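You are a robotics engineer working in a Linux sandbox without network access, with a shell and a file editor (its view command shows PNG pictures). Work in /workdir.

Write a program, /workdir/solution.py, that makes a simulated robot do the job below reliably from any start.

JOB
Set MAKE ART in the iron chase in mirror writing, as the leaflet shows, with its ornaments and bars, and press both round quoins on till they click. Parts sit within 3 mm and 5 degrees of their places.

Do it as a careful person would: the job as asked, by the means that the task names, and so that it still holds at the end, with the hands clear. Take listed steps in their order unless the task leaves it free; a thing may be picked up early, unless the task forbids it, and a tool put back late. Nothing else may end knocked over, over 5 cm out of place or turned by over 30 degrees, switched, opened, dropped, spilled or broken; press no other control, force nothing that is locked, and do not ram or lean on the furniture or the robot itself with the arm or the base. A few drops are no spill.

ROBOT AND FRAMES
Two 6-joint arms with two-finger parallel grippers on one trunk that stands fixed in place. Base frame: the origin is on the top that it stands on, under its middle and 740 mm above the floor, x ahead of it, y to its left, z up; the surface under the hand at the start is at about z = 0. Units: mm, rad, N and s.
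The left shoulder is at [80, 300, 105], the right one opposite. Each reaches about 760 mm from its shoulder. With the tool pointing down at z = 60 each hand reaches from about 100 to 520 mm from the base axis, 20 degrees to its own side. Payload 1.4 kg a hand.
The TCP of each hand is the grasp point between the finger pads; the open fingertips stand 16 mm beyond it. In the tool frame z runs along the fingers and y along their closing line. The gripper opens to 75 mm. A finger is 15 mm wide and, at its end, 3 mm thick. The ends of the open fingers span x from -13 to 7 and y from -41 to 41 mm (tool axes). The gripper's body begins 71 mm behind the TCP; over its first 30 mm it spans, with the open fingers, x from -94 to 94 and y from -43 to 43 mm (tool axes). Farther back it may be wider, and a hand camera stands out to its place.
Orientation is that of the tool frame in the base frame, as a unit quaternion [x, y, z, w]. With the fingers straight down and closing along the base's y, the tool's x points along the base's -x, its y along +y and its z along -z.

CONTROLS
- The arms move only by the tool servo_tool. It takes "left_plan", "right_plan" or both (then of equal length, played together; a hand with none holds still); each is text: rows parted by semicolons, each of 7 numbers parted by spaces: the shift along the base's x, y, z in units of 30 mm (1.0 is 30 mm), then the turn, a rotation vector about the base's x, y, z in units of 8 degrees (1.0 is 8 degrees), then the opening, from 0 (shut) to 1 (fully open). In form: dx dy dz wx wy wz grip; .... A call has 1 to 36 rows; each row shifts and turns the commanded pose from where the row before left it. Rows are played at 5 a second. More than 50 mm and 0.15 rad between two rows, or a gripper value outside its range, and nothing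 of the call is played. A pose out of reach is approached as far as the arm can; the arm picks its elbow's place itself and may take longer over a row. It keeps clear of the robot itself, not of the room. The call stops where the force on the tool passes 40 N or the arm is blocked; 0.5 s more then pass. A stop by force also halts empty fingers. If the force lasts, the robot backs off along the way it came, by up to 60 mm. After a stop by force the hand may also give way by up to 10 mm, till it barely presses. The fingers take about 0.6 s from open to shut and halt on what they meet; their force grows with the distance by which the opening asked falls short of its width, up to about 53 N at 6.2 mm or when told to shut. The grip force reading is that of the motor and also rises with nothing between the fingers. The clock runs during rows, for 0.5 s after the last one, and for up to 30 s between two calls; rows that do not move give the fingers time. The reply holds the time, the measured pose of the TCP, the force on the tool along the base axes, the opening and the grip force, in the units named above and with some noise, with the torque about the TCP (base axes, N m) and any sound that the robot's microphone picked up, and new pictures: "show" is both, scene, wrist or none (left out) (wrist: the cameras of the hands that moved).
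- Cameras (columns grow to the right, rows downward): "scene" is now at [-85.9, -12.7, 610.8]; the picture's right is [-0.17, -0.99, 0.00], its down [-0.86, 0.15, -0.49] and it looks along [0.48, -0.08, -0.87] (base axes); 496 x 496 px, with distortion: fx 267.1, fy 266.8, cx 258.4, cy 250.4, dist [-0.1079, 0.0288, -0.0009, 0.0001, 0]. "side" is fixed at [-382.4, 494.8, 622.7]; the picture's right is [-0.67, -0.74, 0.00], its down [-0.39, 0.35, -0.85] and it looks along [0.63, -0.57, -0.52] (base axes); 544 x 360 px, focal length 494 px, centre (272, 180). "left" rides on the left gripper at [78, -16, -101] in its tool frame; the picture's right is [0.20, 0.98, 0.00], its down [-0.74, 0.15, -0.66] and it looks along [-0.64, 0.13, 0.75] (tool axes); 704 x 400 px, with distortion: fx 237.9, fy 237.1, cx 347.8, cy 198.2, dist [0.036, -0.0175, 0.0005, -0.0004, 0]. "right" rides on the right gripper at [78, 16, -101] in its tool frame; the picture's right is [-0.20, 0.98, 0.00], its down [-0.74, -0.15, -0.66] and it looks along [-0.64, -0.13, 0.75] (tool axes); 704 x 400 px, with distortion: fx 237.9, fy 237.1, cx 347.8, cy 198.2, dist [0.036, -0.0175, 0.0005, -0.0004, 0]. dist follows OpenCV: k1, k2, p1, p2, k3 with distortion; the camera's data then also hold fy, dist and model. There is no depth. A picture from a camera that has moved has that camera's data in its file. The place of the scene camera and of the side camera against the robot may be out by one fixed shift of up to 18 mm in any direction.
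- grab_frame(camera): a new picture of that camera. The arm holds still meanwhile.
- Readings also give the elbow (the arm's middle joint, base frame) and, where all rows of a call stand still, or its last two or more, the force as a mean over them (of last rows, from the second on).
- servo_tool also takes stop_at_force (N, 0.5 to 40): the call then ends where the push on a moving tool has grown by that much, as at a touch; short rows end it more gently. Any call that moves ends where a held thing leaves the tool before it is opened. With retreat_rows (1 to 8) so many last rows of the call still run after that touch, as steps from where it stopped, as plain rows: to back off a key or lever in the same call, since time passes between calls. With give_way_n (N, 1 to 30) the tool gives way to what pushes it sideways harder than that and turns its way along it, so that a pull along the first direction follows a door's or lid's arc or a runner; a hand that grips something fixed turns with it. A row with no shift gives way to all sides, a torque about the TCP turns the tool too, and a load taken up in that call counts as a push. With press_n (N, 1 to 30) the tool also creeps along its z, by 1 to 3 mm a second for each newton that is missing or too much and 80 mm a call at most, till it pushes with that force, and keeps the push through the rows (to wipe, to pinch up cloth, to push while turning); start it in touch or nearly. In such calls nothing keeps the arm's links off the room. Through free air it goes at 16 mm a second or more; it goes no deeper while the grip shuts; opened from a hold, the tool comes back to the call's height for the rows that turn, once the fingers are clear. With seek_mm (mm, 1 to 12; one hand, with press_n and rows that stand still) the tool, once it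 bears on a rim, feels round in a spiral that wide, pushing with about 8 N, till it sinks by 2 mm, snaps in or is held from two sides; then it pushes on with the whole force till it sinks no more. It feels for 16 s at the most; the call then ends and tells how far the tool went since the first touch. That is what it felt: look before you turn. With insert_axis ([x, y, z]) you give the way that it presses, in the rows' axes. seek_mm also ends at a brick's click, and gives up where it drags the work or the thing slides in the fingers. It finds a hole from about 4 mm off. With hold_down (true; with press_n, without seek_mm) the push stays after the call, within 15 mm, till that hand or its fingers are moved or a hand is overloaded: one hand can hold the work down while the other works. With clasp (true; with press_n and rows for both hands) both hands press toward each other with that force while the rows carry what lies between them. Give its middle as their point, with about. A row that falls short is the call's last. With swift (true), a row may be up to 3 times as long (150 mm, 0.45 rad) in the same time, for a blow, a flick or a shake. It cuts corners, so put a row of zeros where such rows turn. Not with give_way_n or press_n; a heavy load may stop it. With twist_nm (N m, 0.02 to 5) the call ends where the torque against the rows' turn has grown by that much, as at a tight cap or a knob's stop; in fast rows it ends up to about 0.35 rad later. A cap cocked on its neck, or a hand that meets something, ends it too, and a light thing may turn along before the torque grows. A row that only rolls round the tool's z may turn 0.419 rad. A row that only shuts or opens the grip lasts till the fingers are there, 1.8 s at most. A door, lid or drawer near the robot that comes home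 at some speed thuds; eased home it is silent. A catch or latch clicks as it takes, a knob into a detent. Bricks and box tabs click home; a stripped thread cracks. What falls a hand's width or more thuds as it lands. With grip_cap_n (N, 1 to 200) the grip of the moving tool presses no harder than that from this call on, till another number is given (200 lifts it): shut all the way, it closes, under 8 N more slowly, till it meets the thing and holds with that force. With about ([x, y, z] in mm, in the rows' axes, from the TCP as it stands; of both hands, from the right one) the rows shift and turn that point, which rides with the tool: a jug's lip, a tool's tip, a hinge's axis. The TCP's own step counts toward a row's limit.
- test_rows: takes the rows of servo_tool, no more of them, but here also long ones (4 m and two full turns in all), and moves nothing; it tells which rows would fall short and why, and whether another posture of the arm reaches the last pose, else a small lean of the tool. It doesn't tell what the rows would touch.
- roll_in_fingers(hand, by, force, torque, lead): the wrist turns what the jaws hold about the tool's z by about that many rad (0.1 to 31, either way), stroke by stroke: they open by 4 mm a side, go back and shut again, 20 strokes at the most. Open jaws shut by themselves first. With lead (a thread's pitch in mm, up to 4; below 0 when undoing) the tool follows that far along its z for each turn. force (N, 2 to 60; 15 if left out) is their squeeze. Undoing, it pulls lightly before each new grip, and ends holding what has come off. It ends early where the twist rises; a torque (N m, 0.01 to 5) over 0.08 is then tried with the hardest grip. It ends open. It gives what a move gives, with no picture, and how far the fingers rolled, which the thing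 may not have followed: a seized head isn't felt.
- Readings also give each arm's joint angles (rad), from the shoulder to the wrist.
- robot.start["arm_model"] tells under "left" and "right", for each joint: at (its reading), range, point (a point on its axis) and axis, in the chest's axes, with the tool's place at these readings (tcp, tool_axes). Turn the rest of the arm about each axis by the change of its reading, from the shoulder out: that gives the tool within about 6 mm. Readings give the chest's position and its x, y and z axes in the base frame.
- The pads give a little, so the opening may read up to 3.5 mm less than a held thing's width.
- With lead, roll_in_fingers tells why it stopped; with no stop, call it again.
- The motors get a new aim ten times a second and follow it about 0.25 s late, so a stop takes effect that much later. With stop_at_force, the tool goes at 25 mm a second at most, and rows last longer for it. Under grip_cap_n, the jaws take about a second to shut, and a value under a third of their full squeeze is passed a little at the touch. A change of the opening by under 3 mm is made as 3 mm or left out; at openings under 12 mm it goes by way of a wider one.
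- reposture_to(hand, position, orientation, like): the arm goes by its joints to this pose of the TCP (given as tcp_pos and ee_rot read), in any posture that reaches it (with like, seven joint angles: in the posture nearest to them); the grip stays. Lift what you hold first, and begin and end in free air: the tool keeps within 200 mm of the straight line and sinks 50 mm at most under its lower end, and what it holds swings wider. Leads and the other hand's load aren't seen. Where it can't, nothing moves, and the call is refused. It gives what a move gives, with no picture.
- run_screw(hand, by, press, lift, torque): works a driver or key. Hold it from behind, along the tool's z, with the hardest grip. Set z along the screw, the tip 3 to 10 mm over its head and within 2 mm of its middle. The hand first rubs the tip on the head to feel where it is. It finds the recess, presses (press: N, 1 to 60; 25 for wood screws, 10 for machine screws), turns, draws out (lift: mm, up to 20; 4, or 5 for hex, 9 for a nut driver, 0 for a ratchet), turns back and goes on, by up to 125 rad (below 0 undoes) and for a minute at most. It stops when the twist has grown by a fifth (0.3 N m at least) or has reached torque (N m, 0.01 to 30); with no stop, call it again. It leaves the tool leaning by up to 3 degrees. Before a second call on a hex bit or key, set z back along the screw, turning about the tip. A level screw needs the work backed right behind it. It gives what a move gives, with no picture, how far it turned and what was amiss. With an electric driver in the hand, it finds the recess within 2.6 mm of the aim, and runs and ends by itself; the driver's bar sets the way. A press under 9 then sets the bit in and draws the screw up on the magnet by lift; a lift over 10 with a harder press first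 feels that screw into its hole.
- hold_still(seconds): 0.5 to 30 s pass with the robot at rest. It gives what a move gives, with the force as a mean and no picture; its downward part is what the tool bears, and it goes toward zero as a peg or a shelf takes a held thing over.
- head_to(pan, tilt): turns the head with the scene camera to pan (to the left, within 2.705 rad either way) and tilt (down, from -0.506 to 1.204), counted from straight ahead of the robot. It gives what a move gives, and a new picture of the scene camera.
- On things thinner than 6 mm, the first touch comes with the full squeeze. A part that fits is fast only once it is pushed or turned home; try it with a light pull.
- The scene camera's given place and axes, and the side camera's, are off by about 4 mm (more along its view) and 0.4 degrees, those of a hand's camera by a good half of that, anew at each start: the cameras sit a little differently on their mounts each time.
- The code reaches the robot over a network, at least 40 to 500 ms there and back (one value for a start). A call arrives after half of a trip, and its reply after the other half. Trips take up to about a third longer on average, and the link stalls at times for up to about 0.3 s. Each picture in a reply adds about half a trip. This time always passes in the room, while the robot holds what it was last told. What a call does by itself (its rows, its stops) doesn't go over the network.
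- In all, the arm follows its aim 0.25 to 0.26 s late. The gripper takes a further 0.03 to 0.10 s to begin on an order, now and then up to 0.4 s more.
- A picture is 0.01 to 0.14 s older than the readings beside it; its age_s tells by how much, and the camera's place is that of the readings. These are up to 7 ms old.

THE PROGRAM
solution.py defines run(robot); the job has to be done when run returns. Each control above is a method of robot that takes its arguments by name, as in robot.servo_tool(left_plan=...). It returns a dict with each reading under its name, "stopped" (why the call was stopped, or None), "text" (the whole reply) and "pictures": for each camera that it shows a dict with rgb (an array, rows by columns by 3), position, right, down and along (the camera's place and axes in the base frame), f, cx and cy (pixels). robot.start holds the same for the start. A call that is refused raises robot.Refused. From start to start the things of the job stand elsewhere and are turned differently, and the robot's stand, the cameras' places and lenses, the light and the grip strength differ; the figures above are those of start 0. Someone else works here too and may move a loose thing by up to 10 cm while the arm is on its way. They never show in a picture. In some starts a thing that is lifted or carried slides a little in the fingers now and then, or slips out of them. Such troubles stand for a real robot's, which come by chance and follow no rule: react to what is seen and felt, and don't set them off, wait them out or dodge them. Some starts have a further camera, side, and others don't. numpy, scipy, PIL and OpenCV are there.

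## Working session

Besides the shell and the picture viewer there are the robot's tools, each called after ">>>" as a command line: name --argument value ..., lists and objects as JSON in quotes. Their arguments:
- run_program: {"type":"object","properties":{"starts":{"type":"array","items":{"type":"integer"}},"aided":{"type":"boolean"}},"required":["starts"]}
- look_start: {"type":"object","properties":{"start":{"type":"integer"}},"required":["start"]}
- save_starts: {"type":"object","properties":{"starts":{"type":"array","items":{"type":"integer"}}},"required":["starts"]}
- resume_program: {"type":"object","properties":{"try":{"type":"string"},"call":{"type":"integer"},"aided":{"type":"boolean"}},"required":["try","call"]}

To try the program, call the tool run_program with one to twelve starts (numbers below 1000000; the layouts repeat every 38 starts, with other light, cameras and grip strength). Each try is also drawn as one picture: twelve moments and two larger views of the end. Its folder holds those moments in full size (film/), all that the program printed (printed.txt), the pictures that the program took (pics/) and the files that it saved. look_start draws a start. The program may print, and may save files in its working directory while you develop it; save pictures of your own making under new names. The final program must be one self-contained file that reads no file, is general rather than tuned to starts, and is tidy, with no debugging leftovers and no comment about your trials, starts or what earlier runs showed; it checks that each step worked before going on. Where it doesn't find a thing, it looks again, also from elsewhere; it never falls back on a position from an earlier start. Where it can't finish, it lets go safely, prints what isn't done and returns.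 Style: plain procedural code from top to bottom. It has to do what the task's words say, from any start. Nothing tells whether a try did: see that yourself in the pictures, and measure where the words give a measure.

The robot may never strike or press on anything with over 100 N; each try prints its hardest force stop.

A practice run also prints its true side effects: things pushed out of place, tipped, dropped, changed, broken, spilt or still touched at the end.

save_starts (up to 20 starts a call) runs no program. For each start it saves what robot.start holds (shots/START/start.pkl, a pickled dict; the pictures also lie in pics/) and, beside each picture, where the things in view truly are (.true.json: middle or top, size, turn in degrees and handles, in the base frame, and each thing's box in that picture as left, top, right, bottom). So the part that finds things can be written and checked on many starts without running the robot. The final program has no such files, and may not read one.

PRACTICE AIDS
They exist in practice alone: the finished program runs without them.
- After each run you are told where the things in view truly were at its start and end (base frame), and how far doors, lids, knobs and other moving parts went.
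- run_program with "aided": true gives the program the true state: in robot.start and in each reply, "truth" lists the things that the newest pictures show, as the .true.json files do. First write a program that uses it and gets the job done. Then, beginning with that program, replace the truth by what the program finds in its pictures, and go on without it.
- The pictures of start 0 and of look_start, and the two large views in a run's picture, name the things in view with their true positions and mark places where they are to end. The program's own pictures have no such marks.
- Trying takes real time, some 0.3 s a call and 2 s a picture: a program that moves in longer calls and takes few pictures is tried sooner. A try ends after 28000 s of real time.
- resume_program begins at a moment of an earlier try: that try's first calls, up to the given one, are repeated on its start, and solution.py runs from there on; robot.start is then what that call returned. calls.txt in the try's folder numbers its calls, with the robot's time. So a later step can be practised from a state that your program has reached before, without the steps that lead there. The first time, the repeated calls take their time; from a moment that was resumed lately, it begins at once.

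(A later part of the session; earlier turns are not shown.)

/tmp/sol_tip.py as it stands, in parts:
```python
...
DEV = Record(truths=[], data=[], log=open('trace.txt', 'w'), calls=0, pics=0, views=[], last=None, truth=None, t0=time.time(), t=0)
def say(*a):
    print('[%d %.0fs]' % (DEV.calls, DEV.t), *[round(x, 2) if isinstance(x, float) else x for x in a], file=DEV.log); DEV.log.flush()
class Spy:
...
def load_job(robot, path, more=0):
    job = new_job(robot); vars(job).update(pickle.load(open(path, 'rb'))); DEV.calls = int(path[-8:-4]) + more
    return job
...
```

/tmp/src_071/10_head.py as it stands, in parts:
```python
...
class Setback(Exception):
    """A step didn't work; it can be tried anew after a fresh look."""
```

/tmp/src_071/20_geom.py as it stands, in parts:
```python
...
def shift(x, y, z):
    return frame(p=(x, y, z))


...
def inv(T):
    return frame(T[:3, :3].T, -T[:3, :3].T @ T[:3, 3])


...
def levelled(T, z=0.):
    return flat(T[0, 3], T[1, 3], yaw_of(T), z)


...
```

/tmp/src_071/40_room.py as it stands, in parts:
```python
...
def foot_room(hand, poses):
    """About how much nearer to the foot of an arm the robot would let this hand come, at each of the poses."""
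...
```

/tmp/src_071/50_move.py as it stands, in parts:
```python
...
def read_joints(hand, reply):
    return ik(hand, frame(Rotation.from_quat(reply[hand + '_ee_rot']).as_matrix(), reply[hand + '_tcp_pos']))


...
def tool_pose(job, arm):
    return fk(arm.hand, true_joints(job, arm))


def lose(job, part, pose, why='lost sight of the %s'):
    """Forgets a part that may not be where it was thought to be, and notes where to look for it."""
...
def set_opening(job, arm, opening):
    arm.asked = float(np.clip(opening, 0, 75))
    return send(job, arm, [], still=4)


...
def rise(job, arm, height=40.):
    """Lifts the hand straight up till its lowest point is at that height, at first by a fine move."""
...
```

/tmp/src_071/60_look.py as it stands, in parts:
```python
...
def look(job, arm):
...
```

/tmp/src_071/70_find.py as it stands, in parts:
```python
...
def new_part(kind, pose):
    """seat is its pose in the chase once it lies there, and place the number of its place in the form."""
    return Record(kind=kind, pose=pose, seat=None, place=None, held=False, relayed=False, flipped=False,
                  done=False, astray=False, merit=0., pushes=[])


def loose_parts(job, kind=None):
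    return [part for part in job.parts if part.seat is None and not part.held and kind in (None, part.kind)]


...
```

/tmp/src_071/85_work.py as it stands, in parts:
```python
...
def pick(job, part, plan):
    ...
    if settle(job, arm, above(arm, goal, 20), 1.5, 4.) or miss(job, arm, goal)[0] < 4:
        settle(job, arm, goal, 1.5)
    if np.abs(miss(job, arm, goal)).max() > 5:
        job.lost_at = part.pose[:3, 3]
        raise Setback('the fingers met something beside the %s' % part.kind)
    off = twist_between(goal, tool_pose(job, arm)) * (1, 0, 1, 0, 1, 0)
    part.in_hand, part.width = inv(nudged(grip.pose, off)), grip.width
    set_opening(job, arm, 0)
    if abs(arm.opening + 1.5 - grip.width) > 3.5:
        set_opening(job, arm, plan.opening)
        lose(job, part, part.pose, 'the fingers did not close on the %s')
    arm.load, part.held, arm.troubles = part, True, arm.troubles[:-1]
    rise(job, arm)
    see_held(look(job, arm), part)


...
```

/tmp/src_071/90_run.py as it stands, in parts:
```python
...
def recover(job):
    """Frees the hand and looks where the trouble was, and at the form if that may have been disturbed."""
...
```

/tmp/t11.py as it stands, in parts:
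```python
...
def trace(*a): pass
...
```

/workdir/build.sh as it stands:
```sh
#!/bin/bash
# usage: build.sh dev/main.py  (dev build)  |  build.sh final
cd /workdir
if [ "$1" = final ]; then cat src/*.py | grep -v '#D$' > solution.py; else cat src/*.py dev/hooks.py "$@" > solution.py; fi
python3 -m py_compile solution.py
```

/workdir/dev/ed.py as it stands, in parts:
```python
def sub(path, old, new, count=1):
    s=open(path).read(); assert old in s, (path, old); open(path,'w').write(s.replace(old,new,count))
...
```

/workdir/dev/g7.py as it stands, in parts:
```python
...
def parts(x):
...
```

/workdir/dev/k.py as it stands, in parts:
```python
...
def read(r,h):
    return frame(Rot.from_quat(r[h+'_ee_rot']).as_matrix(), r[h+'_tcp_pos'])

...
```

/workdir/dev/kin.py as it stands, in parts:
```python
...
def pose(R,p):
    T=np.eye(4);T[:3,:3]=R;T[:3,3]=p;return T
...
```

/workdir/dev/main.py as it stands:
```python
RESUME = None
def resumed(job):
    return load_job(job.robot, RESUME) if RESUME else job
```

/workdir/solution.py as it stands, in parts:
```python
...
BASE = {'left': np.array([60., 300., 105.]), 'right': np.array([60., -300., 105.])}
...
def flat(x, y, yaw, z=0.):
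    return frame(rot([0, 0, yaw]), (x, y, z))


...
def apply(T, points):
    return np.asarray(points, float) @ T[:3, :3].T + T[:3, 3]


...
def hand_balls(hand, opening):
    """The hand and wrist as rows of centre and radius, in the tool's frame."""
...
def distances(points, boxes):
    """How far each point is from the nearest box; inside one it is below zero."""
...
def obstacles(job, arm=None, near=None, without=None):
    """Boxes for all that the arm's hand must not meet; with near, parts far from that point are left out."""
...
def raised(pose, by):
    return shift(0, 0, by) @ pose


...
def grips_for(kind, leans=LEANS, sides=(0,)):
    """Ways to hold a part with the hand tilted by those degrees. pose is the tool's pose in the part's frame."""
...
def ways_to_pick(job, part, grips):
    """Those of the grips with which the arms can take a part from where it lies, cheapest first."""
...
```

```bash
cd /workdir; grep -n "def see_held" -A32 src/60_look.py; grep -n "def level_at" -A14 src/60_look.py; python3 - <<'E'
exec(open('dev/ed.py').read())
sub('src/85_work.py','''    if abs(arm.opening + 1.5 - grip.width) > 3.5:
        set_opening(job, arm, plan.opening)
        lose(job, part, part.pose, 'the fingers did not close on the %s')
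    arm.load, part.held, arm.troubles = part, True, arm.troubles[:-1]
''','''    amiss = abs(arm.opening + 1.5 - grip.width) > 3.5
    if amiss and (arm.opening < 8 or foot_room(arm.hand, goal[None])[0] > 18):
        set_opening(job, arm, plan.opening)
        lose(job, part, part.pose, 'the fingers did not close on the %s')
    arm.load, part.held, arm.troubles = part, True, arm.troubles[:-1]
    if amiss:   # so near the arm's foot it is hard to take again, so it is kept hold of and laid aside
        part.width = arm.opening + 1.5
        raise Setback('the %s turned between the fingers' % part.kind)
''')
E
cat > dev/r4086.py <<'E'
def run(robot):
    robot = Spy(robot); job = load_job(robot, '/workdir/runs/073_start4086/state_0039.pkl'); DEV.calls = 0
    arm = job.arms['right']; arm.q = read_joints('right', robot.start); arm.aim = arm.q.copy(); arm.play *= 0
    arm.opening = arm.asked = robot.start['right_opening']; arm.parked = False; job.hand = 'right'
    job.parts = job.parts[:13]
    say('START', tool_pose(job, arm), arm.opening, foot_room('right', tool_pose(job, arm)[None]))
    try:
        look(job, arm)
        say('TRUTH', [t for t in DEV.truth or [] if 'quoin' in t['name']])
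        set_opening(job, arm, 0)
        look(job, arm)
        say('TRUTH', [t for t in DEV.truth or [] if 'quoin' in t['name']])
        if arm.opening > 8:
            part = new_part('quoin', levelled(tool_pose(job, arm) @ shift(-1.5, 0, 8), 0))
            part.in_hand, part.width, part.held = inv(tool_pose(job, arm)) @ part.pose, arm.opening + 1.5, True
            job.parts.append(part); arm.load = part
            rise(job, arm); look(job, arm)
            try: recover(job)
            except Setback as e: print('then', e)
            recover(job)
            say('PARTS', [(p.kind, p.pose[:3, 3], p.pose[:3, 2]) for p in loose_parts(job)])
    except (Setback, GiveUp) as e:
        print('ended', e)
    trace('state', job, 'end')
E
./build.sh dev/r4086.py
```

```text
207:def see_held(view, part):
208-    """Measures how a part sits between the fingers."""
209-    hand = view.pose @ inv(view.arm.mount)
210-    to_part = np.kron(np.eye(2), part.in_hand[:3, :3].T)
211-    for doubt in (spread_of(1.5, .4, 1.5, .01, .03, .01), spread_of(5, .4, 5, .01, .15, .01)):
212-        fit = fit_thing(view, part.kind, hand @ part.in_hand, to_part @ doubt @ to_part.T, held=True,
213-                        plain=toppled(part))
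214-        trace('fit', None, view, part.kind, fit, doubt)  #D
215-        if fit.share > .55 and fit.count >= 15:
216-            part.in_hand = inv(hand) @ fit.pose
217-            return True
218-    return False
219-
220-
221-def look_pose(job, arm, point, height=130., turn=0., ahead=.36):
222-    """A pose from which the hand's camera sees a point well, or None. turn is counted from straight outward;
223-    ahead is the angle from the way of the fingers at which the camera has the point."""
224-    outward = np.arctan2(*(point[:2] - BASE[arm.hand][:2])[::-1])
225-    options = sorted((2.5 * abs(angle - ahead) + 2 * abs(lean) + abs(other) + abs(up) / 60, angle, lean, other, up)
226-                     for angle in (ahead, .18, .55) for lean in (0, .2, .4, .6, -.25, -.5) for up in (0, 50, -35, 100)
227-                     for other in (0, -.5, .5, -1, 1, -1.5, 1.5))
228-    poses = []
229-    for _, angle, lean, other, up in options:
230-        pose = tool((0, 0, max(height + up, 60)), 0, lean)
231-        eye = apply(pose, MOUNT[arm.hand][1])
232-        back = eye[0] + eye[2] * np.tan(lean + angle)
233-        poses.append(flat(*point[:2], outward + turn + other) @ shift(-back, 0, 0) @ pose)
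234-    balls, boxes = hand_balls(arm.hand, 75), obstacles(job, arm, point) + job.tins
235-    for pose, fits in zip(poses, reachable(job, arm, poses, .06) & (wrist_room(job, arm.hand, poses) > 20)):
236-        if fits and clearance([pose], balls, boxes) > 15 and clearance([pose], balls, job.furniture) > 26:
237-            return pose
238-    return None
239-
139:def level_at(job, arm, point):
140-    """How high the chase's floor or the table lies at a point, as this arm reckons. Its reckoning of the table is
141-    known from the blocks that it has picked."""
142-    if in_chase(job, point):
143-        return job.chase[2, 3] + FLOOR
144-    known = np.array(arm.levels).reshape(-1, 3)
145-    weights = 1 / (1.5 + (np.linalg.norm(known[:, :2] - point[:2], axis=1) / 80) ** 2)
146-    return weights @ known[:, 2] / (weights.sum() + .1)
147-
148-
149-def see_loose(job, view, part, within):
150-    """Measures a part that lies loose. Tells how well it fits the picture, from 0 if it wasn't there to 1."""
151-    guess = at_rest(part.kind, part.pose, level_at(job, view.arm, part.pose[:3, 3]))
152-    slopes, to_part = belief_slopes(job, view, lambda belief: guess), np.kron(np.eye(2), guess[:3, :3].T)
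153-    covers, fit = covers_for(job, view, guess, part) + chase_boxes(inv(guess) @ job.chase), None
```

>>> resume_program --try "072_start4086" --call 1128 --aided true

```text
start 4086: the program ran to its end; ended at 1780 s after 34 calls; force stops 0; side effects: none; picture: runs/074_start4086/film.png
truly, at the start (base frame, mm): iron chase middle [220.0, -63.0, 8.0], turned -133.0 degrees; letter m block middle [440.0, 357.0, 12.0], turned -72.0 degrees; letter a block middle [481.0, 116.0, 12.0], turned -179.0 degrees; letter k block middle [231.0, 214.0, 12.0], turned 62.0 degrees; letter e block middle [111.0, 77.0, 12.0], turned 45.0 degrees; diamond ornament block middle [471.0, 243.0, 12.0], turned -173.0 degrees; letter a block middle [620.0, 66.0, 12.0], turned -98.0 degrees; letter r block middle [380.0, 21.0, 12.0], turned 4.0 degrees; letter t block middle [314.0, 276.0, 12.0], turned -14.0 degrees; tree ornament block middle [372.0, 159.0, 12.0], turned 172.0 degrees; long spacing bar middle [214.0, -247.0, 7.0], turned 42.0 degrees; long spacing bar middle [-59.0, -205.0, 7.0], turned -160.0 degrees; side bar middle [313.0, -147.0, 7.0], turned 48.0 degrees; round quoin middle [122.0, -381.0, 10.0], turned 131.0 degrees; round quoin middle [77.0, -144.0, 10.0], turned 8.0 degrees; leaflet middle [432.0, -238.0, 133.0], turned -138.0 degrees
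truly, at the end (base frame, mm): iron chase middle [220.0, -63.0, 8.0], turned -133.0 degrees; letter m block middle [208.0, -146.0, 17.0], turned -133.0 degrees; letter a block middle [234.0, -119.0, 17.0], turned -133.0 degrees; letter k block middle [257.0, -95.0, 17.0], turned -133.0 degrees; letter e block middle [278.0, -72.0, 17.0], turned -133.0 degrees; diamond ornament block middle [160.0, -115.0, 17.0], turned 47.0 degrees; letter a block middle [179.0, -96.0, 17.0], turned -133.0 degrees; letter r block middle [201.0, -72.0, 17.0], turned -133.0 degrees; letter t block middle [223.0, -49.0, 17.0], turned -133.0 degrees; tree ornament block middle [239.0, -31.0, 17.0], turned -133.0 degrees; long spacing bar middle [180.0, -53.0, 12.0], turned 47.0 degrees; long spacing bar middle [221.0, -92.0, 12.0], turned -133.0 degrees; side bar middle [268.0, -33.0, 12.0], turned -44.0 degrees; round quoin middle [196.0, -240.0, 13.0], turned -93.0 degrees; round quoin middle [281.0, -17.0, 15.0], turned -11.0 degrees; leaflet middle [432.0, -238.0, 133.0], turned -138.0 degrees
then the quoin was laid aside and has to be read anew
```

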